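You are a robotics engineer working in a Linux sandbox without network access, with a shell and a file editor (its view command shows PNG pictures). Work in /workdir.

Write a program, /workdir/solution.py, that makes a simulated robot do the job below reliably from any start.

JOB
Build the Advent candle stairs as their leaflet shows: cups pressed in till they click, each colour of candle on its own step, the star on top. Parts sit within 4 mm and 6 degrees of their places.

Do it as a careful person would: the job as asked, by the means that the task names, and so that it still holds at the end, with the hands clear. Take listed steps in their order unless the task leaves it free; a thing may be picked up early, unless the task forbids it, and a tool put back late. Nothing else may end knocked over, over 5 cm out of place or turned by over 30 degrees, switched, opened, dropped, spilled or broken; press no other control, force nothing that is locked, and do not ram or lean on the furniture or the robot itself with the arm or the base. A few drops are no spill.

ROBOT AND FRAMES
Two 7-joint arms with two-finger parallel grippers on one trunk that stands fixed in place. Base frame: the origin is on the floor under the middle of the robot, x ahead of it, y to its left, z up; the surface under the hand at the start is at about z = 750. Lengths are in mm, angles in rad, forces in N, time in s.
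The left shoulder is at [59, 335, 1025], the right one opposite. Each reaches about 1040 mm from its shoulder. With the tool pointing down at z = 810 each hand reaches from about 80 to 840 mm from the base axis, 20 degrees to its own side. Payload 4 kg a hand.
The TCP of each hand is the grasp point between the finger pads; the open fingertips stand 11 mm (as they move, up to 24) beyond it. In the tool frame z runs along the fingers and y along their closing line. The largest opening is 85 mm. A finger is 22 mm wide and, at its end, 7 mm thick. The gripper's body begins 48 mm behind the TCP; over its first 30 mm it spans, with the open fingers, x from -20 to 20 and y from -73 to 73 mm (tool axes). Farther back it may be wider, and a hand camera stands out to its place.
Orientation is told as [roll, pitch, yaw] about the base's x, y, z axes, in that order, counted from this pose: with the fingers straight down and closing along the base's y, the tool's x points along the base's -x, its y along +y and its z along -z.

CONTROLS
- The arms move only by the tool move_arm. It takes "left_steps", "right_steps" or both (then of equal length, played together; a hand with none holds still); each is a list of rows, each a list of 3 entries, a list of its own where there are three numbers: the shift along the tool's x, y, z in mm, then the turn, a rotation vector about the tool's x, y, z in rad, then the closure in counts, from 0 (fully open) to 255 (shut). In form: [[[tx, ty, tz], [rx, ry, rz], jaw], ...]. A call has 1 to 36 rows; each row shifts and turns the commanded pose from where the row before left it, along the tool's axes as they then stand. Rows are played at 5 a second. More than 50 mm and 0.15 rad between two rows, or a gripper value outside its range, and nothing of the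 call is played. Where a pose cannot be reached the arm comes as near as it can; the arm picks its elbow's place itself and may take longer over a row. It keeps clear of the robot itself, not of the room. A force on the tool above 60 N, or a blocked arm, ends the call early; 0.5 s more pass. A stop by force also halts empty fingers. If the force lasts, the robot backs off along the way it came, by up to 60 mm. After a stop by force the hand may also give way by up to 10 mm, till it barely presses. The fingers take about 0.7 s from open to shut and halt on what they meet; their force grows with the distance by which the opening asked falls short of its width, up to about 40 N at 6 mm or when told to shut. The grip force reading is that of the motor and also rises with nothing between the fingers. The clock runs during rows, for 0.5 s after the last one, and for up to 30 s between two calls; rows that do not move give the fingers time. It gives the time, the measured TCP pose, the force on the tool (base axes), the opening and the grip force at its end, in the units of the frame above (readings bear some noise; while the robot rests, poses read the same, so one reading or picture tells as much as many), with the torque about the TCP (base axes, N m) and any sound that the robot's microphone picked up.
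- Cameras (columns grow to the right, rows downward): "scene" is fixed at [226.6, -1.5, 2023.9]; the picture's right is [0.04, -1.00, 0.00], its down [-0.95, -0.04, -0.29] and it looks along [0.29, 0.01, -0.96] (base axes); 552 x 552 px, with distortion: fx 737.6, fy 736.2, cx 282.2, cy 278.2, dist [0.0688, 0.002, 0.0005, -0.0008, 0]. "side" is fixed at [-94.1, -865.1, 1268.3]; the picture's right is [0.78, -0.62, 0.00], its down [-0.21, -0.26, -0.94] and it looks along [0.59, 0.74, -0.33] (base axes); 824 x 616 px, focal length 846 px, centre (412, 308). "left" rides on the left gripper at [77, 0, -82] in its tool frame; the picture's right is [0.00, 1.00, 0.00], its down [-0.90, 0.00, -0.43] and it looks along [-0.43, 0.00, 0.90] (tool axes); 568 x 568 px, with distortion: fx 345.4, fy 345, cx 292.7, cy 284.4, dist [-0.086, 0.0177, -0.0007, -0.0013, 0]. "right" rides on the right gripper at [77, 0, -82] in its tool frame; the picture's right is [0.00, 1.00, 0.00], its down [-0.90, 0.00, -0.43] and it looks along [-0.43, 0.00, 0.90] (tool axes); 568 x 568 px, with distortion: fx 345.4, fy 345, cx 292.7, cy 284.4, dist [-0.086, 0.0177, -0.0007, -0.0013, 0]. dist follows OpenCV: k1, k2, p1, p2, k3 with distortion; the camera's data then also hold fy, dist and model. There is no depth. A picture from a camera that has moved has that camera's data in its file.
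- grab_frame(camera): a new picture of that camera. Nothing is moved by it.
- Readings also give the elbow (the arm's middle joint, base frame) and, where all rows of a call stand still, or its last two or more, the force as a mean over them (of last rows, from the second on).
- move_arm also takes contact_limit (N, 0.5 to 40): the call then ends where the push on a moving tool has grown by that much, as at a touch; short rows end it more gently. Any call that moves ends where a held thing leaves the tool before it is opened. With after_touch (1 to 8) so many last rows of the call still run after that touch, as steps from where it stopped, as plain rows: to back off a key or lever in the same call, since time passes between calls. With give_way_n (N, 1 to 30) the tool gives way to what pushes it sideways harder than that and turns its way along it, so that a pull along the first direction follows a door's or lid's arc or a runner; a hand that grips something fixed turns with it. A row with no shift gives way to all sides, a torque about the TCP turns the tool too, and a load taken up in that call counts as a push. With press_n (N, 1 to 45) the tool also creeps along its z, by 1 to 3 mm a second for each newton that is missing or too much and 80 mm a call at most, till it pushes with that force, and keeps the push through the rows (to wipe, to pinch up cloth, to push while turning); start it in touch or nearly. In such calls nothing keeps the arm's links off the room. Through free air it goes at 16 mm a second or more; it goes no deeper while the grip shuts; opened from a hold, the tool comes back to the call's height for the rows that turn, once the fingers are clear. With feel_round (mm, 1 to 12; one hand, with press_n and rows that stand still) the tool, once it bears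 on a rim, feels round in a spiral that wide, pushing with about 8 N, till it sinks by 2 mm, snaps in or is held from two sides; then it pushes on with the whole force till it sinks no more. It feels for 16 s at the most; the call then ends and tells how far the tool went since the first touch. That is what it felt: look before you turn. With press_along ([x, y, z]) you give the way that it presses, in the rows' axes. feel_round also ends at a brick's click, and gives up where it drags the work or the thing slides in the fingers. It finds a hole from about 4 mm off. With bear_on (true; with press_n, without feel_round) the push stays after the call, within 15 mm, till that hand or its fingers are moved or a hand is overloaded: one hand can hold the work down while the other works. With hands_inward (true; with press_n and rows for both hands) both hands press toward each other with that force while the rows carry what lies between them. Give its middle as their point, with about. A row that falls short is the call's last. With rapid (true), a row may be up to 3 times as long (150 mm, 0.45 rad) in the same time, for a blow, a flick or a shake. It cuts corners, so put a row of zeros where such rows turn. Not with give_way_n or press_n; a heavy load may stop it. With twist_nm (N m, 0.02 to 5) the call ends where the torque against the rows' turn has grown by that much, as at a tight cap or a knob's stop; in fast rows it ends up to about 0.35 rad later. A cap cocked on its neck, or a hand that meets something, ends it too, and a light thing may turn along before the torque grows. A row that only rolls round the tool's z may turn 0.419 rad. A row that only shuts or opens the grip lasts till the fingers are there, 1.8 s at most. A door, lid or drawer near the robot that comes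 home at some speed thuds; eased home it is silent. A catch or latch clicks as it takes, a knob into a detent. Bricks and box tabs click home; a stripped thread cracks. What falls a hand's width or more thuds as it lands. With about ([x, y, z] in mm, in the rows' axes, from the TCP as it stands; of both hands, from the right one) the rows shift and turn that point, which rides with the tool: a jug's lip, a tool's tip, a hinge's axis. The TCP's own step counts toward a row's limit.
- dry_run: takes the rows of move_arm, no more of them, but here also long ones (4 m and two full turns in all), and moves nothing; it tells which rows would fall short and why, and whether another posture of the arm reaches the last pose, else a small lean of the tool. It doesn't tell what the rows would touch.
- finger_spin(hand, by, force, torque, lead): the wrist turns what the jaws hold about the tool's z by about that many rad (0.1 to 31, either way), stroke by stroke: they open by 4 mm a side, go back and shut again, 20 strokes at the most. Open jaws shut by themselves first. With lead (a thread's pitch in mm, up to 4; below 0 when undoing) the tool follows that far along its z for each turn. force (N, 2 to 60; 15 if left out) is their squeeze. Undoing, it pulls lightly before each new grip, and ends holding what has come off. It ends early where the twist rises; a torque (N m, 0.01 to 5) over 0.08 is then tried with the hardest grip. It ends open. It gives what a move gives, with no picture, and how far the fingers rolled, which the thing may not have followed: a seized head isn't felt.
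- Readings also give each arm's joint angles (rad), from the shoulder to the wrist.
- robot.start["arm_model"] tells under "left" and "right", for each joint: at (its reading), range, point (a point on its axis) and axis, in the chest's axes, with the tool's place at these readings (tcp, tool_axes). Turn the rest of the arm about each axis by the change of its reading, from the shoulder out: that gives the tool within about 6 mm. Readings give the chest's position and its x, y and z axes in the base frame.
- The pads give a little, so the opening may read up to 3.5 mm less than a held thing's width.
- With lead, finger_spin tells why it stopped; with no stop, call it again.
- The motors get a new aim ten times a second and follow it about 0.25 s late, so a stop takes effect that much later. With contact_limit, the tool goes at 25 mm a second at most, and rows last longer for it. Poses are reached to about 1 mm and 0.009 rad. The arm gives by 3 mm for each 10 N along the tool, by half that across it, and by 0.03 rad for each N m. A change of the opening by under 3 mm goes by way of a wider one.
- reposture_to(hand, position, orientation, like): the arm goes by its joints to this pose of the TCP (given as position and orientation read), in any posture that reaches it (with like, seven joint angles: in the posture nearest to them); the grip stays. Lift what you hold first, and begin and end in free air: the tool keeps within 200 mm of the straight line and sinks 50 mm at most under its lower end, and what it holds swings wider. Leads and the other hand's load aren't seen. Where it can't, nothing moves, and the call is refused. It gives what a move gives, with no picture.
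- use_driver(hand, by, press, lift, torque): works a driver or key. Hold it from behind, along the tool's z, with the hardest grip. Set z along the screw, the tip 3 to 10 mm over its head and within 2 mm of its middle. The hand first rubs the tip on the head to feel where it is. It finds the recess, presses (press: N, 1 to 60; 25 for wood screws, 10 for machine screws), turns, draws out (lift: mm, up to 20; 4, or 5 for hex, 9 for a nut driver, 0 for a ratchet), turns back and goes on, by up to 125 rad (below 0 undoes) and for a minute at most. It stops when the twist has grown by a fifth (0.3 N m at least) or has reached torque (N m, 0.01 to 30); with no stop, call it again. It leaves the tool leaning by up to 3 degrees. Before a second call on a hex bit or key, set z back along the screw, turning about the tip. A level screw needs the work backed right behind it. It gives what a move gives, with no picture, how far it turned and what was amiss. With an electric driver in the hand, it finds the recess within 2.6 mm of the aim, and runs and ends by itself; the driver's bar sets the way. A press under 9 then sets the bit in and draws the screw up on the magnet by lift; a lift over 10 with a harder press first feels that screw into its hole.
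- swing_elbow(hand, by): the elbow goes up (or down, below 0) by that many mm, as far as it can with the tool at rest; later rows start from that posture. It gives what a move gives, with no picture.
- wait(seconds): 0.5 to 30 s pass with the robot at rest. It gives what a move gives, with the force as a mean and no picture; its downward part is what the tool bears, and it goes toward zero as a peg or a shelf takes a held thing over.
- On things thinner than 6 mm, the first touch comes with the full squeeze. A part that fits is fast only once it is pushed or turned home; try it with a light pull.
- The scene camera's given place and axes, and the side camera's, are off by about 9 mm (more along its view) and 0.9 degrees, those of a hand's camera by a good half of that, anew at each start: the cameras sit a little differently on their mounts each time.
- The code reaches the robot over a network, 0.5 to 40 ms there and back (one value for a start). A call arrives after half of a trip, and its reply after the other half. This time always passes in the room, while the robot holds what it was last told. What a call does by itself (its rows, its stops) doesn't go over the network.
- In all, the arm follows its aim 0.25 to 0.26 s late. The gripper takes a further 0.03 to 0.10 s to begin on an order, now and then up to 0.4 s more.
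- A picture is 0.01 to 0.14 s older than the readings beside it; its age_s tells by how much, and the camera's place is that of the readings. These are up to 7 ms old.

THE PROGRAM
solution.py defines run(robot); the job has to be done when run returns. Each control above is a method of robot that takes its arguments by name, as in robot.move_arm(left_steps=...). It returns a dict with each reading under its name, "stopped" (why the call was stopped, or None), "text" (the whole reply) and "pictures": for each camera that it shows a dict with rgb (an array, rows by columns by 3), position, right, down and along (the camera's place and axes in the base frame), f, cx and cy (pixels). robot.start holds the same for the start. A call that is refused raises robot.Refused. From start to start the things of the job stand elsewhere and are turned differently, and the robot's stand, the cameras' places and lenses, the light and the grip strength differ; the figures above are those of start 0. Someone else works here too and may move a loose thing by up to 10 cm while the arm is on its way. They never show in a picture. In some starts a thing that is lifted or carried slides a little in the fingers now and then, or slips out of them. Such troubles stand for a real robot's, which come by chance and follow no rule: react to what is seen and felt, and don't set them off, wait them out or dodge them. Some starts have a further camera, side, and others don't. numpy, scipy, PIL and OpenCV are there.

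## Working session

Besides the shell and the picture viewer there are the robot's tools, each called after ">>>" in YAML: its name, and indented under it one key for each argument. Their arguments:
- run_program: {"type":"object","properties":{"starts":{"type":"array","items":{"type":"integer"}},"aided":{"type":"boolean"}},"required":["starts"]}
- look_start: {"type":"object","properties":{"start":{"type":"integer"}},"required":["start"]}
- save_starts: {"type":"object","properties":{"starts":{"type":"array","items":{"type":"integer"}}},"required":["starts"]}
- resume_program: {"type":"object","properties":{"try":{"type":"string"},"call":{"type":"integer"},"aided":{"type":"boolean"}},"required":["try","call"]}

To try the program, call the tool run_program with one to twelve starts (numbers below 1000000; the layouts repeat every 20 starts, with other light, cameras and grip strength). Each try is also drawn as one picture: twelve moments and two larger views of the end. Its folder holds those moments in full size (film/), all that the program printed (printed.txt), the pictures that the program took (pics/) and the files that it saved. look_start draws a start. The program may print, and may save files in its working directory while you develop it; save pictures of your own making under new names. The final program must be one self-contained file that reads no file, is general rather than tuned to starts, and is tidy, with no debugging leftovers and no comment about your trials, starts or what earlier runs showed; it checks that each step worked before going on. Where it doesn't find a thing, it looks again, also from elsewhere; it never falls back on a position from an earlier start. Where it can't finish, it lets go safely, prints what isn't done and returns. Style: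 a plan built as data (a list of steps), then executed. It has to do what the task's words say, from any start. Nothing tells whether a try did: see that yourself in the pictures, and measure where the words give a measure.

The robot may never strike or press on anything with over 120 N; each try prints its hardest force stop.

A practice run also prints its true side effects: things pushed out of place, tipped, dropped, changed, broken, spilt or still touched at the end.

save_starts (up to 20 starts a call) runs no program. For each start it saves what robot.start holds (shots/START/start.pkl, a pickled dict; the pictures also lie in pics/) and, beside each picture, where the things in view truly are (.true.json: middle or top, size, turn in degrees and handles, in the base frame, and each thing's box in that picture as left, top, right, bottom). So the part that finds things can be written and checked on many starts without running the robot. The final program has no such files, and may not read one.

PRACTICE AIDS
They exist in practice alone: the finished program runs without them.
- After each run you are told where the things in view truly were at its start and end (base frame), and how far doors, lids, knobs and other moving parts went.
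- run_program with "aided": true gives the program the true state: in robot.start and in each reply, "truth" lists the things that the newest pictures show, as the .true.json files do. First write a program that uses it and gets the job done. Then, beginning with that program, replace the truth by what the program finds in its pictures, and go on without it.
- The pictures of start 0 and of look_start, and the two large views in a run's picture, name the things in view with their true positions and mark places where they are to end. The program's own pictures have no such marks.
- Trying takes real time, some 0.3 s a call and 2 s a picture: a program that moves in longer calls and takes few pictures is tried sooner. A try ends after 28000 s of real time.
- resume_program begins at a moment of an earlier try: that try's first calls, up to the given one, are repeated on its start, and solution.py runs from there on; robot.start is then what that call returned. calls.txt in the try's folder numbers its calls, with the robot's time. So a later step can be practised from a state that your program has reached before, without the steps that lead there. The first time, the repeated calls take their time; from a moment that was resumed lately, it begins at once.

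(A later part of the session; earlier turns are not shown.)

```bash
cd /workdir; ls runs/002_start0 runs/002_start0/*/ | head -70; cut -c1-700 runs/002_start0/printed.txt | grep -v -E '^(left_|right_|chest)' | head -40; head -8 runs/002_start0/calls.txt | cut -c1-200
```

```text
runs/002_start0:
calls.txt
film
film.png
pics
printed.txt
shots.pkl
solution.py

runs/002_start0/film/:
00_0s.png
01_2s.png
02_2s.png
03_8s.png
04_8s.png
05_13s.png
06_13s.png
07_19s.png
08_19s.png
09_25s.png
10_25s.png
11_29s.png

runs/002_start0/pics/:
000_left.json
000_left.png
000_right.json
000_right.png
000_scene.json
000_scene.png
000_side.json
000_side.png
002_scene.json
002_scene.png
007_left.json
007_left.png
009_left.json
009_left.png
011_left.json
011_left.png
014_left.json
014_left.png
016_left.json
016_left.png
019_left.json
019_left.png
021_left.json
021_left.png
023_left.json
023_left.png
025_left.json
025_left.png
028_left.json
028_left.png
030_left.json
030_left.png
032_left.json
032_left.png
034_left.json
034_left.png
037_left.json
037_left.png
['Refused', 'start']
<class 'list'> [{'name': 'stepped holder', 'centre': [611.0, -47.0, 786.0], 'size': [240.0, 64.0, 72.0], 'yaw': -87.0, 'tilt': 0, 'foot_top_z': [750.0, 822.0]}]
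right t=1.8 aim [ 400. -380. 1080.] got [399.6, -379.8, 1077.8] [0.004, -0.002, 0.0] F[0.0, 0.3, 0.4] w85.4 g0.0 stop=None pics=[] real 1.5
t: 1.8
right joints allow a turn about the tool's z of: [6.283, -0.873]
taken ['stopped', 'text', 'taken', 'truth', 'pictures']
{'stopped': None, 'text': 'every row is in reach', 'every row is in reach': '', 'truth': [{'name': 'stepped holder', 'centre': [611.0, -47.0, 786.0], 'size': [240.0, 64.0, 72.0], 'yaw': -87.0, 'tilt': 0, 'foot_top_z': [750.0, 822.0]}, {'name': 'advent candle', 'centre': [581.0, 240.0, 808.0], 'size': [20.0, 20.0, 100.0], 'yaw': 73.0, 'tilt': 0, 'foot_top_z': [758.0, 858.0]}, {'name': 'advent candle', 'centre': [674.0, -251.0, 808.0], 'size': [20.0, 20.0, 100.0], 'yaw': 97.0, 'tilt': 0, 'foot_top_z': [758.0, 858.0]}, {'name': 'advent candle', 'centre': [528.0, 256.0, 808.0], 'size': [20.0, 20.0, 100.0], 'yaw': 73.0, 'tilt': 0, 'foot_top_z': [758.0, 858.0]}, {'name': 'advent candle', 'centre':
{'stopped': None, 'text': 'left hand would fall short: row 1 (row 1: joint 4 at its end (1 is at the shoulder); short by 198.0 mm and 0.0 rad; no clear posture reaches the last pose from here)', 'left hand would fall short': 'row 1 (row 1: joint 4 at its end (1 is at the shoulder); short by 198.0 mm and 0.0 rad; no clear posture reaches the last pose from here)', 'truth': [{'name': 'stepped holder', 'centre': [611.0, -47.0, 786.0], 'size': [240.0, 64.0, 72.0], 'yaw': -87.0, 'tilt': 0, 'foot_top_z': [750.0, 822.0]}, {'name': 'advent candle', 'centre': [581.0, 240.0, 808.0], 'size': [20.0, 20.0, 100.0], 'yaw': 73.0, 'tilt': 0, 'foot_top_z': [758.0, 858.0]}, {'name': 'advent candle', 'centre': 
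{'stopped': None, 'text': 'every row is in reach', 'every row is in reach': '', 'truth': [{'name': 'stepped holder', 'centre': [611.0, -47.0, 786.0], 'size': [240.0, 64.0, 72.0], 'yaw': -87.0, 'tilt': 0, 'foot_top_z': [750.0, 822.0]}, {'name': 'advent candle', 'centre': [581.0, 240.0, 808.0], 'size': [20.0, 20.0, 100.0], 'yaw': 73.0, 'tilt': 0, 'foot_top_z': [758.0, 858.0]}, {'name': 'advent candle', 'centre': [674.0, -251.0, 808.0], 'size': [20.0, 20.0, 100.0], 'yaw': 97.0, 'tilt': 0, 'foot_top_z': [758.0, 858.0]}, {'name': 'advent candle', 'centre': [528.0, 256.0, 808.0], 'size': [20.0, 20.0, 100.0], 'yaw': 73.0, 'tilt': 0, 'foot_top_z': [758.0, 858.0]}, {'name': 'advent candle', 'centre':
left t=3.9 aim [600.   0. 960.] got [601.5, 0.9, 961.5] [0.002, 0.0, 0.0] F[-0.6, 0.0, 0.2] w85.3 g0.1 stop=None pics=[] real 1.6
left t=5.0 aim [590.   0. 900.] got [589.6, 1.5, 903.5] [0.0, 0.0, 0.0] F[0.4, 0.3, 0.1] w85.3 g0.0 stop=None pics=[] real 0.7
left t=6.2 aim [590. -60. 900.] got [590.8, -59.6, 902.5] [0.002, 0.0, 0.0] F[0.9, 0.0, 1.3] w85.3 g0.1 stop=None pics=[] real 1.1
left t=8.2 aim [590.   0. 930.] got [588.7, 0.5, 929.6] [-0.004, -0.003, 0.803] F[0.1, -0.8, 0.3] w85.3 g0.0 stop=None pics=[] real 1.6
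left t=10.1 aim [600.   0. 930.] got [599.7, 0.6, 929.7] [0.005, 0.0, 1.573] F[0.9, 0.1, -0.1] w85.3 g0.1 stop=None pics=[] real 1.4
left t=13.2 aim [520.   0. 900.] got [519.3, -0.1, 900.3] [-0.002, -0.005, -0.002] F[-0.1, -0.1, 0.4] w85.3 g0.0 stop=None pics=[] real 2.2
left t=15.2 aim [431. 216. 920.] got [430.4, 217.2, 920.1] [-0.003, 0.0, -0.002] F[0.5, 0.2, 0.4] w85.3 g0.0 stop=None pics=[] real 1.6
left t=16.3 aim [431. 216. 840.] got [429.0, 217.1, 838.6] [-0.002, 0.001, -0.002] F[0.2, -0.6, 0.0] w85.3 g0.0 stop=None pics=[] real 1.1
left t=17.3 aim [431. 216. 800.] got [430.5, 215.4, 800.2] [-0.002, 0.001, -0.002] F[0.9, 0.2, 0.9] w85.3 g0.0 stop=None pics=[] real 1.0
left t=18.6 aim [431. 216. 840.] got [429.6, 214.8, 841.3] [-0.002, 0.0, -0.002] F[0.0, 0.1, -1.1] w65.0 g0.2 stop=None pics=[] real 1.1
left t=20.1 aim [431. 216. 840.] got [429.6, 214.8, 841.3] [-0.002, 0.0, -0.002] F[0.2, -0.1, -0.2] w45.2 g0.0 stop=None pics=[] real 1.4
left t=21.7 aim [431. 216. 840.] got [429.6, 214.8, 841.3] [-0.002, 0.0, -0.002] F[0.4, 0.1, 0.0] w25.1 g0.2 stop=None pics=[] real 1.2
left t=23.4 aim [431. 216. 840.] got [429.6, 214.8, 841.3] [-0.002, 0.001, -0.002] F[-0.4, -0.3, 0.5] w9.0 g0.1 stop=None pics=[] real 1.2
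left t=25.0 aim [431. 216. 840.] got [429.6, 214.8, 841.3] [-0.002, 0.0, -0.002] F[-0.2, -0.7, -0.4] w0.4 g31.9 stop=None pics=[] real 1.4
left t=26.3 aim [350. 150. 800.] got [347.8, 150.2, 800.2] [0.0, 0.0, -0.001] F[0.0, -0.5, -0.2] w0.4 g32.4 stop=None pics=[] real 1.3
left t=28.2 aim [350. 150. 750.] got [349.6, 150.2, 773.9] [-0.002, 0.0, -0.001] F[0.6, -0.4, 2.0] w0.4 g32.0 stop=stopped in row 7 (left hand): the force on the tool changed by as much as was asked; the commanded pose now lies on the row's line, as far along as the tool got pics=[] real 1.8
t: 28.2
left joints allow a turn about the tool's z of: [1.745, -6.283]
stopped in row 7 (left hand): the force on the tool changed by as much as was asked; the commanded pose now lies on the row's line, as far along as the tool got ['stopped', 'text', 't', 'left_position', 'left_orientation', 'left_wrist_force', 'left_torque', 'left_gripper_width', 'left_finger_force', 'left_joint angles', 'left_elbow', 'right_position', 'right_orientation', 'right_wrist_force', 'right_torque', 'right_gripper_width', 'right_finger_force', 'right_joint angles', 'right_elbow', "left joints allow a turn about the tool's z of", 'chest position', 'chest axes', 'stopped in row 7 (left hand)', 'truth', 'pictures']
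left t=29.4 aim [350. 150. 900.] got [350.3, 149.5, 898.6] [-0.003, -0.004, 0.0] F[0.3, 0.4, -0.5] w85.2 g0.1 stop=None pics=[] real 1.0
1 1.8 s move_arm
2 1.8 s grab_frame
3 1.8 s dry_run
4 1.8 s dry_run
5 1.8 s dry_run
6 3.9 s move_arm
7 3.9 s grab_frame
8 5.0 s move_arm
```

```bash
cd /workdir; cat > my/mont.py <<'E'
import sys,cv2,numpy as np
# usage: mont.py out cols scale files...
out,cols,sc=sys.argv[1],int(sys.argv[2]),float(sys.argv[3])
ims=[]
for f in sys.argv[4:]:
    crop=None
    if ':' in f: f,c=f.split(':'); crop=list(map(int,c.split(',')))
    im=cv2.imread(f)
    if crop: im=im[crop[1]:crop[3],crop[0]:crop[2]]
    im=cv2.resize(im,None,fx=sc,fy=sc,interpolation=cv2.INTER_AREA if sc<1 else cv2.INTER_CUBIC)
    cv2.putText(im,f.split('/')[-1][:-4],(3,14),0,.5,(0,255,255),1); ims.append(im)
h=max(i.shape[0] for i in ims);w=max(i.shape[1] for i in ims)
ims=[cv2.copyMakeBorder(i,0,h-i.shape[0],0,w-i.shape[1],0) for i in ims]
while len(ims)%cols: ims.append(np.zeros_like(ims[0]))
cv2.imwrite(out,np.vstack([np.hstack(ims[i:i+cols]) for i in range(0,len(ims),cols)]))
E
P=runs/002_start0/pics; ls $P/*left.png; python3 my/mont.py my/t.png 3 0.9 $P/{007,009,014,016,019,021,023,025,034}_left.png
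```

```text
runs/002_start0/pics/000_left.png
runs/002_start0/pics/007_left.png
runs/002_start0/pics/009_left.png
runs/002_start0/pics/011_left.png
runs/002_start0/pics/014_left.png
runs/002_start0/pics/016_left.png
runs/002_start0/pics/019_left.png
runs/002_start0/pics/021_left.png
runs/002_start0/pics/023_left.png
runs/002_start0/pics/025_left.png
runs/002_start0/pics/028_left.png
runs/002_start0/pics/030_left.png
runs/002_start0/pics/032_left.png
runs/002_start0/pics/034_left.png
runs/002_start0/pics/037_left.png
```

View /workdir/my/t.png

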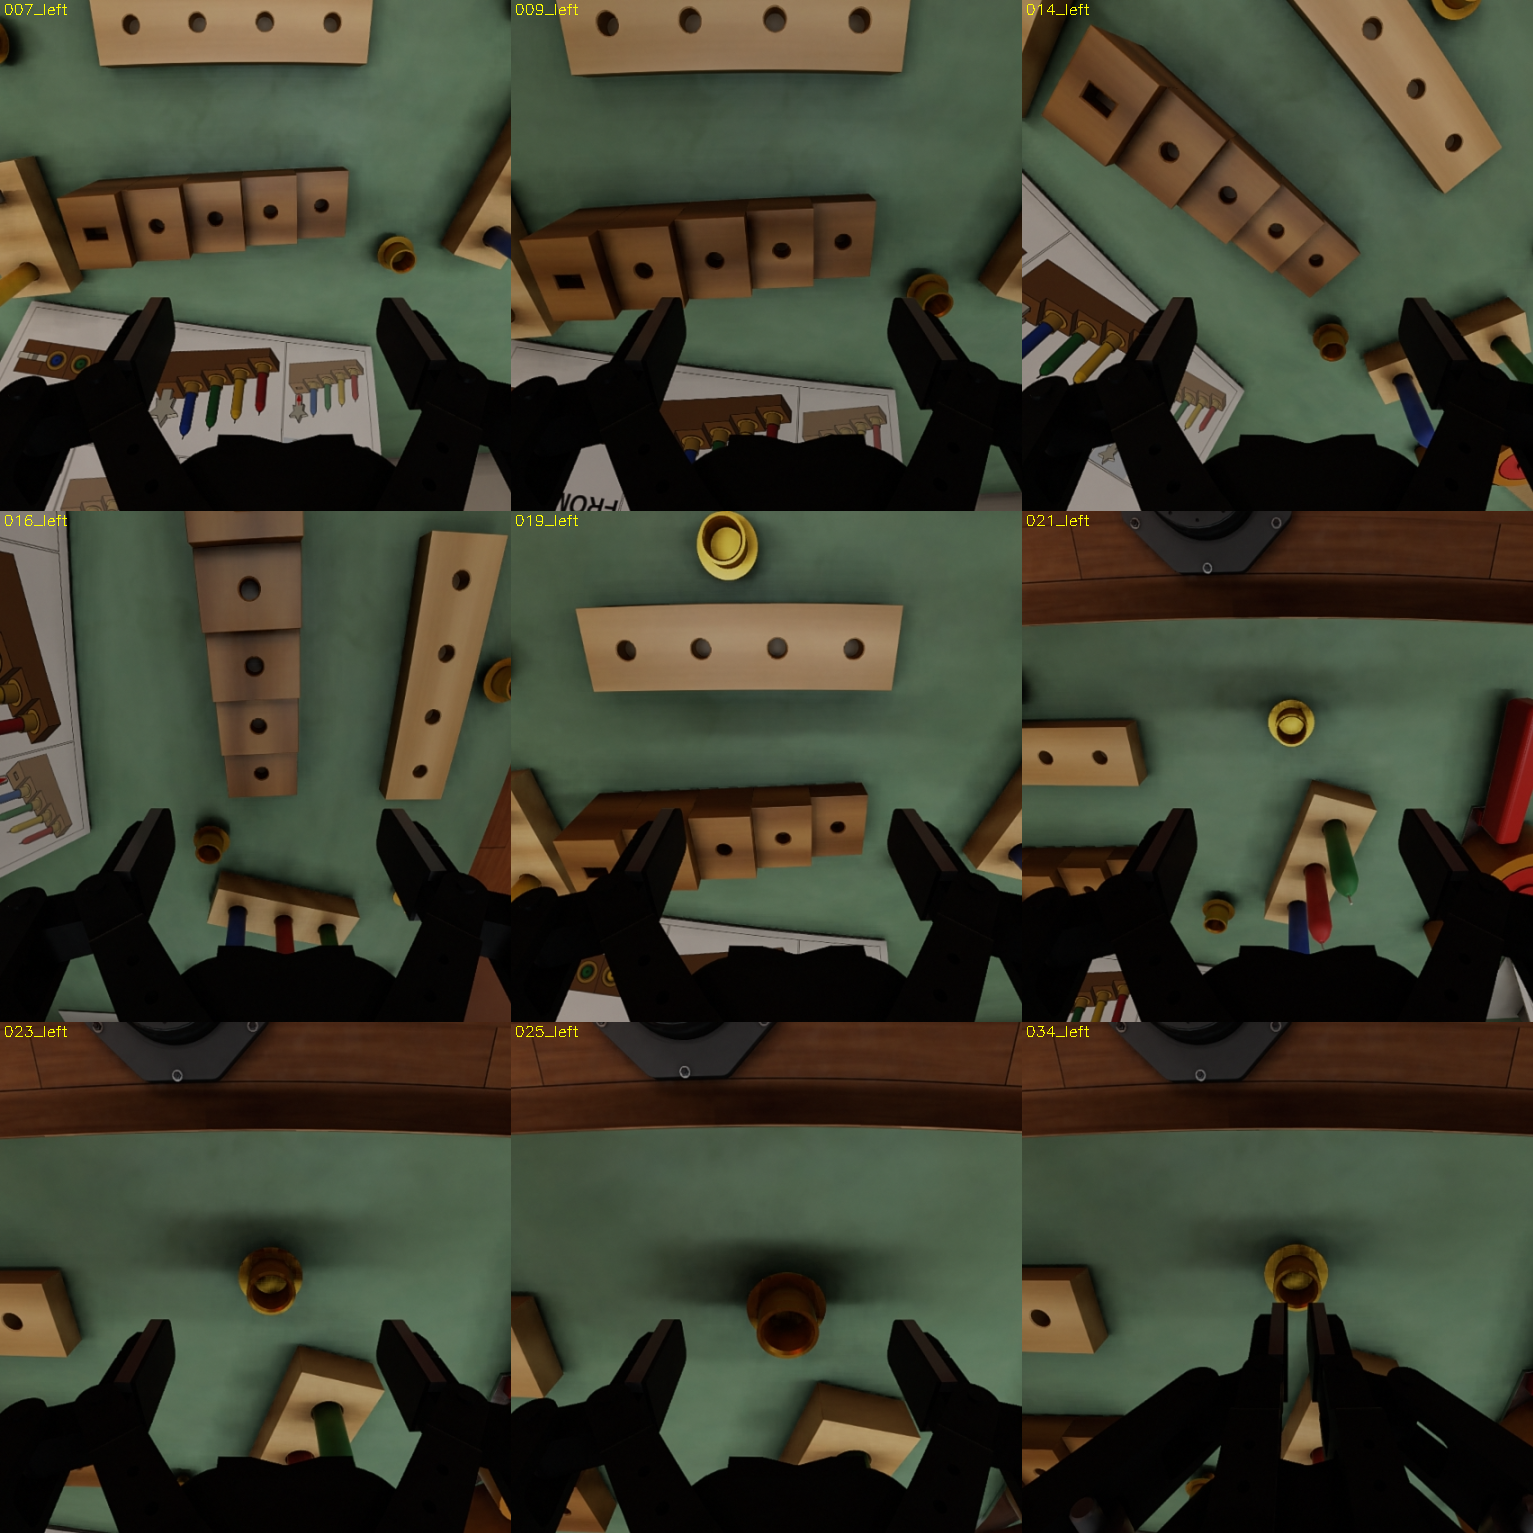

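```bash
cd /workdir; cat > my/base.py <<'E'
import numpy as np, cv2, pickle, time
from scipy.spatial.transform import Rotation as Rot
DOWN=np.diag([-1.,1.,-1.])
def ori(rpy): return Rot.from_euler('xyz',rpy).as_matrix()@DOWN
def jaw_for(w): return int(np.clip(np.interp(w,[0.4,9,25.1,45.2,65,85.3],[255,230,180,120,60,0]),0,255))
STATE={}
class H:
    def __init__(s,robot,name,jaw=0):
        s.r=robot; s.n=name; STATE['last']=robot.start; s.jaw=jaw
    @property
    def p(s): return np.array(STATE['last'][s.n+'_position'],float)
    @property
    def R(s): return ori(STATE['last'][s.n+'_orientation'])
    def go(s,p=None,R=None,step=45,jaw=None,still=0,show=False,quiet=False,**kw):
        p=s.p if p is None else np.array(p,float); R=s.R if R is None else R
        jaw=s.jaw if jaw is None else jaw
        rv=Rot.from_matrix(s.R.T@R).as_rotvec()
        n=int(max(1,np.ceil(np.linalg.norm(p-s.p)/step),np.ceil(np.linalg.norm(rv)/0.14)))
        rows=[];Rc=s.R
        for i in range(n):
            rows.append([(Rc.T@((p-s.p)/n)).tolist(),(rv/n).tolist(),jaw]); Rc=Rc@Rot.from_rotvec(rv/n).as_matrix()
        rows+=[[[0,0,0],[0,0,0],jaw]]*still
        L=STATE['last']=s.r.move_arm(**{s.n+'_steps':rows},**kw)
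        s.jaw=jaw;n=s.n
        extra=[l for l in L['text'].split('\n') if not l.startswith(('left_','right_','chest','t:','left joints','right joints'))]
        if not quiet or extra: print(f"{n[0]} {L['t']} aim {np.round(p,1)} got {L[n+'_position']} {L[n+'_orientation']} F{L[n+'_wrist_force']} T{L[n+'_torque']} w{L[n+'_gripper_width']} g{L[n+'_finger_force']}",[e[:130] for e in extra])
        return L
    def fine(s,p,R=None,**kw):
        R=s.R if R is None else R
        s.go(p,R,quiet=True,**kw)
        for i in range(3):
            if np.linalg.norm(s.p-p)<0.35: break
            s.go(p,R,quiet=True)
        print(' fine',i,np.round(s.p-p,1))
SHOTS=[]
def shot(robot,cam,tag=''):
    r=robot.grab_frame(camera=cam)
    SHOTS.append((tag,cam,r,{k:v for k,v in STATE['last'].items() if k not in('pictures','truth','text')})); return r
def dump(): pickle.dump(SHOTS,open('shots.pkl','wb'))
def truth(r,name,near=None):
    T=[t for t in r['truth'] if t['name']==name]
    if near is not None: T=sorted(T,key=lambda t:np.linalg.norm(np.array(t['centre'][:2])-near[:2]))[:1]
    return [(t['centre'],t['yaw'],t['tilt'],t['foot_top_z']) for t in T]
E
cat my/base.py > solution.py; cat >> solution.py <<'E'
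def run(robot):
    L=H(robot,'left'); R=H(robot,'right')
    hy=np.radians(-87.0); u=np.array([np.cos(hy),np.sin(hy),0]); c=np.array([611.,-47,0])
    step=lambda i,z: c+u*48*(i-2)+[0,0,z]
    Z=lambda p,z: np.array([p[0],p[1],z],float)
    R.go([400,-330,1050],ori([0,0,0]))
    RL=ori([0,0,hy+np.pi])
    L.go([500,100,1000],RL,jaw=255)
    tops=[]
    for i in range(4):
        L.go(step(i,870+5*i)+[-18,0,0],RL,quiet=True)
        L.go(step(i,790)+[-18,0,0],RL,step=3,contact_limit=2.5); tops.append(L.p[2]-24)
        L.go(L.p+[0,0,40],quiet=True)
    print('tops',tops)
    def show(tag):
        L.go([450,30,1000],ori([0,0,np.pi/2]))
        shot(robot,'left',tag+'_in')
        Rr=Rot.from_euler('x',0.95).as_matrix()@ori([0,0,np.pi/2])
    # cup
    L.go([431,216,960],ori([0,0,0]),jaw=jaw_for(55))
    L.fine(np.array([431,216,830.]));L.fine(np.array([431,216,792.]))
    shot(robot,'left','cup_pre')
    L.go(jaw=255,still=2); print(truth(shot(robot,'left','cup_grip'),'candle cup',L.p))
    L.go(Z(L.p,930)); print(truth(shot(robot,'left','cup_up'),'candle cup',L.p)); shot(robot,'side','cup_up')
    L.go(step(0,930),RL)
    L.fine(step(0,tops[0]+42+15),RL); print(truth(shot(robot,'left','cup_over'),'candle cup',L.p))
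    for k in range(18):
        r=L.go(L.p+[0,0,-8 if k==0 else -2],still=2)
        if r['left_wrist_force'][2]>35: break
    print(truth(shot(robot,'left','cup_in'),'candle cup',L.p))
    L.go(jaw=jaw_for(50),still=2); L.go(Z(L.p,960)); r=shot(robot,'left','cup_done'); print(truth(r,'candle cup',L.p),truth(r,'stepped holder'))
    # candle
    Rc=ori([0,0,np.radians(73)])
    L.go([581,240,960],Rc)
    shot(robot,'left','candle_look')
    L.fine(np.array([581,240,890.]));shot(robot,'left','candle_pre');L.fine(np.array([581,240,835.]))
    L.go(jaw=255,still=2); print(truth(shot(robot,'left','candle_grip'),'advent candle',L.p))
    L.go(Z(L.p,870),step=10);L.go(Z(L.p,980)); print(truth(shot(robot,'left','candle_up'),'advent candle',L.p))
    L.go(step(0,980),RL); shot(robot,'side','candle_up')
    L.fine(step(0,tops[0]+22+77+12),RL); print(truth(shot(robot,'left','candle_over'),'advent candle',L.p))
    for k in range(20):
        r=L.go(L.p+[0,0,-8 if k==0 else -2],still=2)
        if r['left_wrist_force'][2]>20: break
    print(truth(shot(robot,'left','candle_in'),'advent candle',L.p))
    L.go(jaw=jaw_for(50),still=2); L.go(Z(L.p,980)); r=shot(robot,'left','candle_done'); print(truth(r,'advent candle',L.p),truth(r,'stepped holder'))
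    L.go([450,330,1050],ori([0,0,0]))
    # star
    Rs=ori([0,0,np.radians(-83)])
    R.go([560,-261,960],ori([0,0,0])); shot(robot,'right','star_look')
    R.go([520,-261,900],ori([0,0,0])); shot(robot,'right','star_look')
    R.go([594,-261,960],Rs,jaw=jaw_for(45)); shot(robot,'right','star_look')
    R.fine(np.array([594,-261,890.]));shot(robot,'right','star_pre');R.fine(np.array([594,-261,838.]))
    R.go(jaw=255,still=2); print(truth(shot(robot,'right','star_grip'),'wooden star',R.p))
    R.go(Z(R.p,870),step=10);R.go(Z(R.p,960)); print(truth(shot(robot,'right','star_up'),'wooden star',R.p)); shot(robot,'side','star_up')
    RR=ori([0,0,hy])
    R.go(step(4,960),RR)
    R.fine(step(4,822+74+12),RR); print(truth(shot(robot,'right','star_over'),'wooden star',R.p))
    for k in range(20):
        r=R.go(R.p+[0,0,-8 if k==0 else -2],still=2)
        if r['right_wrist_force'][2]>20: break
    print(truth(shot(robot,'right','star_in'),'wooden star',R.p))
    R.go(jaw=jaw_for(50),still=2); R.go(Z(R.p,980)); r=shot(robot,'right','star_done'); print(truth(r,'wooden star',R.p),truth(r,'stepped holder'))
    shot(robot,'side','end')
    dump()
E
```

```text
(no output)
```

>>> run_program:
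  starts: [0]
  aided: true

```text
start 0: the program ran to its end; ended at 165 s after 152 calls; force stops 0; side effects: none; picture: runs/003_start0/film.png
truly, at the start (base frame, mm): stepped holder middle [611.0, -47.0, 786.0], turned -87.0 degrees; advent candle middle [581.0, 240.0, 808.0], turned 73.0 degrees; advent candle middle [674.0, -251.0, 808.0], turned 97.0 degrees; advent candle middle [528.0, 256.0, 808.0], turned 73.0 degrees; advent candle middle [634.0, 224.0, 808.0], turned 73.0 degrees; wooden star middle [594.0, -261.0, 808.0], turned -83.0 degrees; candle cup middle [659.0, 132.0, 768.0], turned -110.0 degrees; candle cup middle [431.0, 216.0, 768.0], turned -176.0 degrees; candle cup middle [399.0, -35.0, 768.0], turned -101.0 degrees; candle cup middle [464.0, -234.0, 768.0], turned -142.0 degrees; candle block middle [581.0, 240.0, 765.0], turned -107.0 degrees; red tape gun middle [559.0, 437.0, 779.0], turned 5.0 degrees; cup block middle [460.0, -30.0, 761.0], turned -90.0 degrees; star block middle [634.0, -256.0, 765.0], turned -83.0 degrees; lower mould half middle [490.0, -480.0, 770.0], turned 90.0 degrees; mould seal middle [590.0, -440.0, 770.0], turned 90.0 degrees
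truly, at the end (base frame, mm): stepped holder middle [611.0, -47.0, 786.0], turned -87.0 degrees; advent candle middle [606.0, 48.0, 828.0], turned 94.0 degrees; advent candle middle [674.0, -251.0, 808.0], turned 97.0 degrees; advent candle middle [528.0, 256.0, 808.0], turned 73.0 degrees; advent candle middle [634.0, 224.0, 808.0], turned 73.0 degrees; wooden star middle [616.0, -143.0, 850.0], turned -87.0 degrees; candle cup middle [659.0, 132.0, 768.0], turned -110.0 degrees; candle cup middle [606.0, 49.0, 780.0], turned -83.0 degrees; candle cup middle [399.0, -35.0, 768.0], turned -101.0 degrees; candle cup middle [464.0, -234.0, 768.0], turned -142.0 degrees; star block middle [634.0, -256.0, 765.0], turned -83.0 degrees; candle stairs leaflet middle [855.0, -92.0, 883.0], turned -99.0 degrees; cup block middle [460.0, -30.0, 761.0], turned -90.0 degrees; red tape gun middle [559.0, 437.0, 779.0], turned 5.0 degrees; candle block middle [581.0, 240.0, 765.0], turned -107.0 degrees; mould seal middle [590.0, -440.0, 770.0], turned 90.0 degrees
aim [ 616.5 -142.5  894. ] got [616.0, -142.3, 894.8] [0.002, 0.0, -1.524] F[-1.5, 0.2, 1.8] T[0.02, 0.06, -0.01] w12.1 g39.7 []
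r 146.3 aim [ 616.  -142.3  892.8] got [615.7, -142.3, 892.2] [0.002, 0.002, -1.524] F[-0.9, 0.5, -0.2] T[0.06, 0.04, 0.01] w12.1 g39.4 []
r 147.4 aim [ 615.7 -142.3  890.2] got [615.6, -142.5, 890.7] [0.004, 0.005, -1.523] F[-1.8, 1.6, 0.9] T[0.16, 0.05, -0.01] w12.1 g39.9 []
r 148.6 aim [ 615.6 -142.5  888.7] got [615.6, -142.3, 889.2] [0.005, 0.005, -1.522] F[-0.5, 2.6, 1.6] T[0.16, 0.05, 0.03] w12.1 g39.8 []
r 149.7 aim [ 615.6 -142.3  887.2] got [615.7, -142.4, 886.7] [0.005, 0.005, -1.522] F[-0.1, 2.7, 0.5] T[0.19, 0.05, 0.03] w12.1 g39.4 []
r 150.8 aim [ 615.7 -142.4  884.7] got [615.7, -142.2, 884.6] [0.005, 0.002, -1.524] F[-0.1, 1.7, 0.1] T[0.14, -0.01, 0.03] w12.1 g39.7 []
r 151.9 aim [ 615.7 -142.2  882.6] got [615.9, -142.6, 882.6] [0.001, 0.005, -1.522] F[-2.7, 2.7, 0.9] T[0.13, 0.1, 0.02] w12.1 g39.8 []
r 153.0 aim [ 615.9 -142.6  880.6] got [615.9, -142.3, 880.7] [0.003, 0.002, -1.524] F[-0.4, 2.0, 1.1] T[0.11, 0.05, 0.02] w12.1 g40.8 []
r 154.1 aim [ 615.9 -142.3  878.7] got [616.2, -142.2, 880.7] [0.0, 0.002, -1.524] F[-2.5, 1.4, 3.1] T[0.03, 0.14, 0.01] w12.1 g39.4 []
r 155.2 aim [ 616.2 -142.2  878.7] got [616.1, -142.4, 880.6] [0.003, 0.004, -1.523] F[-1.7, 0.7, 5.6] T[0.07, 0.19, 0.04] w12.1 g40.5 []
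r 156.4 aim [ 616.1 -142.4  878.6] got [616.1, -142.2, 880.6] [0.003, 0.002, -1.523] F[-2.9, -0.9, 8.7] T[0.04, 0.21, 0.03] w12.1 g40.1 []
r 157.5 aim [ 616.1 -142.2  878.6] got [616.3, -142.3, 880.5] [0.005, 0.004, -1.522] F[-4.1, -0.1, 12.6] T[0.05, 0.27, 0.03] w12.1 g40.0 []
r 158.6 aim [ 616.3 -142.3  878.5] got [616.4, -142.3, 880.5] [0.005, 0.004, -1.522] F[-4.0, -0.6, 15.5] T[0.05, 0.26, 0.02] w12.1 g39.7 []
r 159.7 aim [ 616.4 -142.3  878.5] got [616.4, -142.2, 880.5] [0.005, 0.002, -1.522] F[-5.9, 0.0, 17.3] T[0.0, 0.32, -0.01] w12.1 g39.6 []
r 160.8 aim [ 616.4 -142.2  878.5] got [616.2, -142.0, 880.4] [0.007, 0.0, -1.524] F[-5.2, -0.9, 20.8] T[-0.08, 0.3, 0.01] w12.1 g39.6 []
[([616.0, -143.0, 850.0], -87.0, 0, [806.0, 894.0])]
r 163.2 aim [ 616.2 -142.   880.4] got [616.2, -142.1, 880.7] [0.005, 0.0, -1.524] F[-0.8, 0.3, 0.5] T[-0.03, 0.01, -0.01] w50.6 g0.1 []
r 164.5 aim [ 616.2 -142.1  980. ] got [615.8, -141.7, 967.5] [0.005, 0.002, -1.524] F[0.4, -0.4, -0.3] T[-0.01, 0.02, 0.0] w50.6 g0.0 []
[([616.0, -143.0, 850.0], -87.0, 0, [806.0, 894.0])] [([611.0, -47.0, 786.0], -87.0, 0, [750.0, 822.0])]
```

```bash
cd /workdir; D=$(ls -d runs/* | tail -1); echo $D; sed -e 's/aim \[[^]]*\] //' -e 's/ T\[[^]]*\]//' $D/printed.txt | cut -c1-230
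```

```text
runs/003_start0
r 1.8 got [398.1, -330.1, 1047.7] [0.002, -0.002, 0.0] F[0.9, 0.0, 0.2] w85.4 g0.0 []
l 4.7 got [498.8, 100.7, 999.7] [0.0, -0.003, 1.622] F[-0.5, 0.0, 0.0] w0.2 g31.9 []
l 12.0 got [589.2, 47.4, 797.8] [0.0, 0.002, 1.62] F[-0.6, 0.9, 1.0] w0.2 g32.2 ["stopped in row 27 (left hand): the force on the tool changed by as much as was asked; the commanded pose now lies on the row's lin"]
l 19.1 got [592.1, 1.2, 809.6] [-0.001, -0.003, 1.627] F[-0.3, 1.1, 1.8] w0.2 g31.2 ["stopped in row 24 (left hand): the force on the tool changed by as much as was asked; the commanded pose now lies on the row's lin"]
l 25.7 got [593.1, -49.0, 822.0] [0.0, 0.004, 1.618] F[0.6, 0.7, 0.6] w0.2 g29.7 ["stopped in row 22 (left hand): the force on the tool changed by as much as was asked; the commanded pose now lies on the row's lin"]
l 31.5 got [597.0, -94.3, 833.7] [0.0, -0.003, 1.62] F[0.6, 0.0, 0.0] w0.2 g29.2 ["stopped in row 18 (left hand): the force on the tool changed by as much as was asked; the commanded pose now lies on the row's lin"]
tops [np.float64(773.8), np.float64(785.6), np.float64(798.0), np.float64(809.7)]
l 36.1 got [430.8, 215.3, 960.7] [0.005, 0.0, 0.005] F[0.9, 0.8, -0.2] w54.9 g0.0 []
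 fine 2 [-0.4 -0.1  0. ]
 fine 2 [0.7 0.2 0.1]
l 44.5 got [431.6, 216.1, 792.1] [0.005, 0.0, 0.007] F[-0.3, -0.3, 0.4] w25.8 g40.3 []
[([431.0, 216.0, 768.0], -176.0, 0, [750.0, 786.0])]
l 45.9 got [430.5, 215.3, 929.5] [0.007, 0.0, 0.007] F[0.5, -0.2, -1.5] w25.8 g40.1 []
[([430.0, 215.0, 906.0], -176.0, 0, [888.0, 924.0])]
l 48.8 got [604.3, 49.0, 930.9] [-0.004, 0.005, 1.618] F[-0.8, -0.3, -0.8] w25.8 g40.4 []
 fine 2 [ 0.3 -0.1 -0.2]
[([606.0, 48.0, 807.0], -83.0, 0, [788.0, 825.0])]
l 53.4 got [605.8, 49.3, 822.3] [0.002, 0.003, 1.623] F[1.1, -0.8, -0.3] w25.8 g40.1 []
l 54.5 got [605.8, 49.4, 820.8] [0.002, 0.003, 1.625] F[0.3, -0.5, -1.1] w25.8 g39.9 []
l 55.6 got [605.9, 49.2, 818.1] [0.002, 0.003, 1.625] F[-0.1, 0.6, -0.2] w25.8 g39.5 []
l 56.7 got [606.2, 49.1, 816.7] [0.002, 0.003, 1.625] F[0.7, -0.4, 0.0] w25.8 g39.7 []
l 57.9 got [606.1, 49.4, 814.7] [0.002, 0.003, 1.625] F[0.2, -0.1, -1.0] w25.8 g40.0 []
l 59.0 got [606.1, 49.2, 813.4] [0.002, 0.003, 1.625] F[-0.3, 0.5, 1.2] w25.8 g39.8 []
l 60.1 got [606.0, 49.2, 812.3] [0.002, 0.003, 1.625] F[-0.6, -0.6, 3.2] w25.8 g39.9 []
l 61.2 got [605.8, 49.4, 809.9] [-0.002, 0.003, 1.625] F[1.4, 1.2, 2.5] w25.8 g40.1 []
l 62.3 got [605.9, 49.2, 809.4] [-0.002, 0.003, 1.625] F[1.1, 0.2, 4.4] w25.8 g40.1 []
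l 63.5 got [606.1, 49.1, 808.9] [0.001, 0.004, 1.625] F[-1.4, 1.2, 7.4] w25.8 g39.9 []
l 64.6 got [606.0, 49.1, 807.9] [0.001, 0.004, 1.625] F[-2.4, 1.5, 9.2] w25.8 g39.9 []
l 65.7 got [606.0, 49.3, 805.1] [0.001, 0.004, 1.625] F[-1.9, 0.8, 7.6] w25.8 g40.1 ['heard: snap']
l 66.8 got [606.3, 49.3, 804.2] [0.001, 0.004, 1.623] F[-2.7, 1.9, 8.8] w25.8 g40.2 []
l 67.9 got [606.3, 49.3, 804.2] [0.001, 0.004, 1.623] F[-4.0, 3.1, 11.6] w25.8 g39.5 []
l 69.0 got [606.3, 49.3, 804.2] [0.0, 0.004, 1.623] F[-4.3, 3.7, 15.9] w25.8 g39.5 []
l 70.2 got [606.3, 49.2, 804.1] [-0.002, 0.003, 1.623] F[-5.4, 3.7, 18.1] w25.8 g40.4 []
l 71.3 got [606.3, 48.9, 801.9] [-0.002, 0.005, 1.621] F[-6.2, 3.7, 17.4] w25.8 g39.9 []
l 72.4 got [606.3, 48.8, 801.8] [0.0, 0.005, 1.623] F[-6.8, 4.2, 20.2] w25.8 g39.9 []
[([606.0, 49.0, 780.0], -83.0, 0, [762.0, 798.0])]
l 74.6 got [606.2, 48.8, 801.8] [0.0, 0.003, 1.623] F[-0.3, 0.2, 1.2] w50.1 g0.1 []
l 76.1 got [604.7, 47.9, 947.8] [-0.005, 0.002, 1.623] F[0.1, -0.1, -0.7] w49.6 g0.1 []
[([606.0, 49.0, 780.0], -83.0, 0, [762.0, 798.0])] [([611.0, -47.0, 786.0], -87.0, 0, [750.0, 822.0])]
l 77.6 got [580.4, 240.1, 957.9] [-0.002, 0.003, 1.273] F[0.0, -1.4, 0.3] w50.2 g0.2 []
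 fine 2 [-0.3 -0.5  0.2]
 fine 2 [0.1 0.6 0.4]
l 85.5 got [581.1, 240.6, 835.4] [-0.002, 0.002, 1.269] F[-1.1, -0.1, 0.9] w20.1 g39.4 []
[([581.0, 240.0, 808.0], 73.0, 0, [758.0, 858.0])]
l 86.8 got [579.0, 240.5, 869.4] [-0.003, 0.002, 1.269] F[-0.1, 0.4, 0.1] w20.1 g39.6 []
l 88.0 got [577.9, 242.2, 981.2] [-0.003, 0.002, 1.269] F[0.3, -0.5, -0.7] w20.1 g39.6 []
[([578.0, 241.0, 954.0], 73.0, 0, [904.0, 1004.0])]
l 89.6 got [608.7, 47.2, 978.0] [0.003, -0.009, 1.625] F[0.9, 0.2, -0.7] w20.1 g39.4 []
 fine 2 [-0.4  0.  -0.7]
[([606.0, 48.0, 857.0], 94.0, 0, [807.0, 907.0])]
l 94.3 got [605.7, 49.7, 876.8] [-0.007, 0.002, 1.629] F[-0.3, 0.0, -0.9] w20.1 g39.6 []
l 95.4 got [605.7, 49.8, 874.6] [-0.007, 0.002, 1.629] F[0.0, -0.4, -0.4] w20.1 g40.0 []
l 96.6 got [605.7, 49.4, 872.5] [-0.007, 0.002, 1.629] F[0.1, -0.2, 0.1] w20.1 g40.1 []
l 97.7 got [604.8, 49.5, 870.4] [-0.009, 0.002, 1.629] F[0.6, -0.6, -1.1] w20.1 g40.2 []
l 98.8 got [604.9, 49.4, 867.7] [-0.007, 0.002, 1.629] F[-0.2, -0.5, 0.4] w20.1 g39.9 []
l 99.9 got [605.5, 49.6, 865.8] [-0.007, 0.002, 1.629] F[0.2, -0.2, 0.0] w20.1 g39.4 []
l 101.0 got [605.8, 49.5, 863.5] [-0.007, 0.002, 1.629] F[-0.3, 0.1, 0.1] w20.1 g39.9 []
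l 102.1 got [605.3, 49.7, 862.5] [-0.007, 0.002, 1.629] F[0.1, 0.7, -0.9] w20.1 g40.2 []
l 103.3 got [605.2, 49.5, 860.1] [-0.007, 0.002, 1.629] F[-0.1, 0.0, 0.1] w20.1 g39.7 []
l 104.4 got [605.5, 49.3, 858.9] [-0.007, 0.002, 1.629] F[0.6, 0.5, -0.3] w20.1 g39.8 []
l 105.5 got [605.3, 49.5, 856.8] [-0.007, 0.002, 1.629] F[-0.9, -0.2, -0.5] w20.1 g39.9 []
l 106.6 got [605.7, 49.3, 855.6] [-0.007, 0.002, 1.629] F[0.9, -0.8, 2.3] w20.1 g39.7 []
l 107.7 got [605.8, 49.2, 855.6] [-0.007, 0.002, 1.629] F[-0.6, 1.0, 5.3] w20.1 g39.7 []
l 108.8 got [605.9, 49.1, 855.5] [-0.007, 0.002, 1.629] F[-1.4, 2.2, 8.0] w20.1 g39.9 []
l 110.0 got [605.8, 49.1, 855.5] [-0.009, 0.002, 1.629] F[-1.5, 1.3, 10.4] w20.1 g39.6 []
l 111.1 got [606.1, 49.1, 855.5] [-0.007, 0.002, 1.629] F[-4.1, 1.8, 14.6] w20.1 g40.2 []
l 112.2 got [606.0, 49.0, 855.4] [-0.009, 0.002, 1.629] F[-3.3, 2.4, 16.6] w20.1 g39.7 []
l 113.3 got [606.3, 49.2, 855.2] [-0.007, 0.002, 1.629] F[-4.6, 3.8, 20.3] w20.1 g39.4 []
[([607.0, 48.0, 828.0], 94.0, 0, [778.0, 878.0])]
l 115.7 got [605.9, 49.4, 855.4] [-0.009, 0.003, 1.629] F[0.3, -0.1, 0.6] w50.3 g0.0 []
l 116.8 got [605.4, 47.5, 966.4] [-0.005, 0.002, 1.628] F[0.3, 0.3, -0.9] w50.3 g0.1 []
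[([606.0, 48.0, 828.0], 94.0, 0, [778.0, 878.0])] [([611.0, -47.0, 786.0], -87.0, 0, [750.0, 822.0])]
l 120.0 got [449.5, 331.5, 1051.0] [0.002, -0.004, 0.0] F[-0.6, 0.0, -0.6] w50.3 g0.1 []
r 121.7 got [559.3, -261.9, 959.4] [0.0, 0.0, 0.0] F[-0.1, -0.1, 0.5] w85.4 g0.0 []
r 122.6 got [520.2, -259.7, 899.3] [0.0, -0.002, -0.002] F[0.1, 0.4, 0.2] w85.4 g0.1 []
r 125.3 got [594.9, -261.3, 960.4] [-0.002, 0.003, -1.447] F[-0.2, -0.2, 0.4] w45.0 g0.1 []
 fine 2 [0. 0. 0.]
 fine 2 [-0.4  0.7  0.5]
r 132.3 got [593.7, -260.4, 838.8] [0.0, 0.011, -1.454] F[0.0, 0.4, 0.5] w12.1 g39.5 []
[([594.0, -261.0, 808.0], -83.0, 0, [764.0, 852.0])]
r 133.7 got [594.4, -260.7, 869.3] [-0.002, 0.011, -1.454] F[-0.1, 0.2, -0.7] w12.1 g39.4 []
r 134.9 got [592.3, -260.6, 959.8] [0.0, 0.011, -1.454] F[0.5, -1.0, -0.4] w12.1 g39.5 []
[([592.0, -261.0, 929.0], -83.0, 0, [885.0, 973.0])]
r 136.9 got [617.7, -143.2, 957.9] [-0.005, -0.002, -1.513] F[0.5, -0.2, -0.1] w12.1 g39.6 []
 fine 2 [-0.4  0.4  0.4]
[([616.0, -143.0, 878.0], -87.0, 1, [833.0, 922.0])]
r 141.8 got [615.5, -142.4, 900.8] [0.005, 0.0, -1.524] F[0.8, -0.4, 0.2] w12.1 g39.9 []
r 143.0 got [615.4, -142.5, 898.2] [0.005, 0.0, -1.524] F[0.3, 0.0, 0.0] w12.1 g39.6 []
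r 144.1 got [616.5, -142.5, 896.0] [0.005, 0.0, -1.524] F[-0.4, 0.2, -0.2] w12.1 g39.4 []
r 145.2 got [616.0, -142.3, 894.8] [0.002, 0.0, -1.524] F[-1.5, 0.2, 1.8] w12.1 g39.7 []
r 146.3 got [615.7, -142.3, 892.2] [0.002, 0.002, -1.524] F[-0.9, 0.5, -0.2] w12.1 g39.4 []
r 147.4 got [615.6, -142.5, 890.7] [0.004, 0.005, -1.523] F[-1.8, 1.6, 0.9] w12.1 g39.9 []
r 148.6 got [615.6, -142.3, 889.2] [0.005, 0.005, -1.522] F[-0.5, 2.6, 1.6] w12.1 g39.8 []
r 149.7 got [615.7, -142.4, 886.7] [0.005, 0.005, -1.522] F[-0.1, 2.7, 0.5] w12.1 g39.4 []
r 150.8 got [615.7, -142.2, 884.6] [0.005, 0.002, -1.524] F[-0.1, 1.7, 0.1] w12.1 g39.7 []
r 151.9 got [615.9, -142.6, 882.6] [0.001, 0.005, -1.522] F[-2.7, 2.7, 0.9] w12.1 g39.8 []
r 153.0 got [615.9, -142.3, 880.7] [0.003, 0.002, -1.524] F[-0.4, 2.0, 1.1] w12.1 g40.8 []
r 154.1 got [616.2, -142.2, 880.7] [0.0, 0.002, -1.524] F[-2.5, 1.4, 3.1] w12.1 g39.4 []
r 155.2 got [616.1, -142.4, 880.6] [0.003, 0.004, -1.523] F[-1.7, 0.7, 5.6] w12.1 g40.5 []
r 156.4 got [616.1, -142.2, 880.6] [0.003, 0.002, -1.523] F[-2.9, -0.9, 8.7] w12.1 g40.1 []
r 157.5 got [616.3, -142.3, 880.5] [0.005, 0.004, -1.522] F[-4.1, -0.1, 12.6] w12.1 g40.0 []
r 158.6 got [616.4, -142.3, 880.5] [0.005, 0.004, -1.522] F[-4.0, -0.6, 15.5] w12.1 g39.7 []
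r 159.7 got [616.4, -142.2, 880.5] [0.005, 0.002, -1.522] F[-5.9, 0.0, 17.3] w12.1 g39.6 []
r 160.8 got [616.2, -142.0, 880.4] [0.007, 0.0, -1.524] F[-5.2, -0.9, 20.8] w12.1 g39.6 []
[([616.0, -143.0, 850.0], -87.0, 0, [806.0, 894.0])]
r 163.2 got [616.2, -142.1, 880.7] [0.005, 0.0, -1.524] F[-0.8, 0.3, 0.5] w50.6 g0.1 []
r 164.5 got [615.8, -141.7, 967.5] [0.005, 0.002, -1.524] F[0.4, -0.4, -0.3] w50.6 g0.0 []
[([616.0, -143.0, 850.0], -87.0, 0, [806.0, 894.0])] [([611.0, -47.0, 786.0], -87.0, 0, [750.0, 822.0])]
```

```bash
cd /workdir; python3 - <<'E'
import pickle,cv2,numpy as np
S=pickle.load(open('runs/003_start0/shots.pkl','rb'))
ims=[]
for tag,cam,r,L in S:
    if cam=='side': continue
    if tag in('cup_pre','cup_up','cup_over','cup_in','candle_look','candle_pre','candle_up','candle_over','candle_done','star_look','star_pre','star_up','star_over'):
        im=r['pictures'][cam]['rgb'][150:520,120:490].copy()
        im=(255*(im/255.)**0.7).astype(np.uint8)
        cv2.putText(im,tag,(3,14),0,.5,(0,255,255),1); ims.append(im)
while len(ims)%4: ims.append(np.zeros_like(ims[0]))
cv2.imwrite('my/t.png',np.vstack([np.hstack(ims[i:i+4]) for i in range(0,len(ims),4)])[...,::-1])
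E
```

```text
(no output)
```

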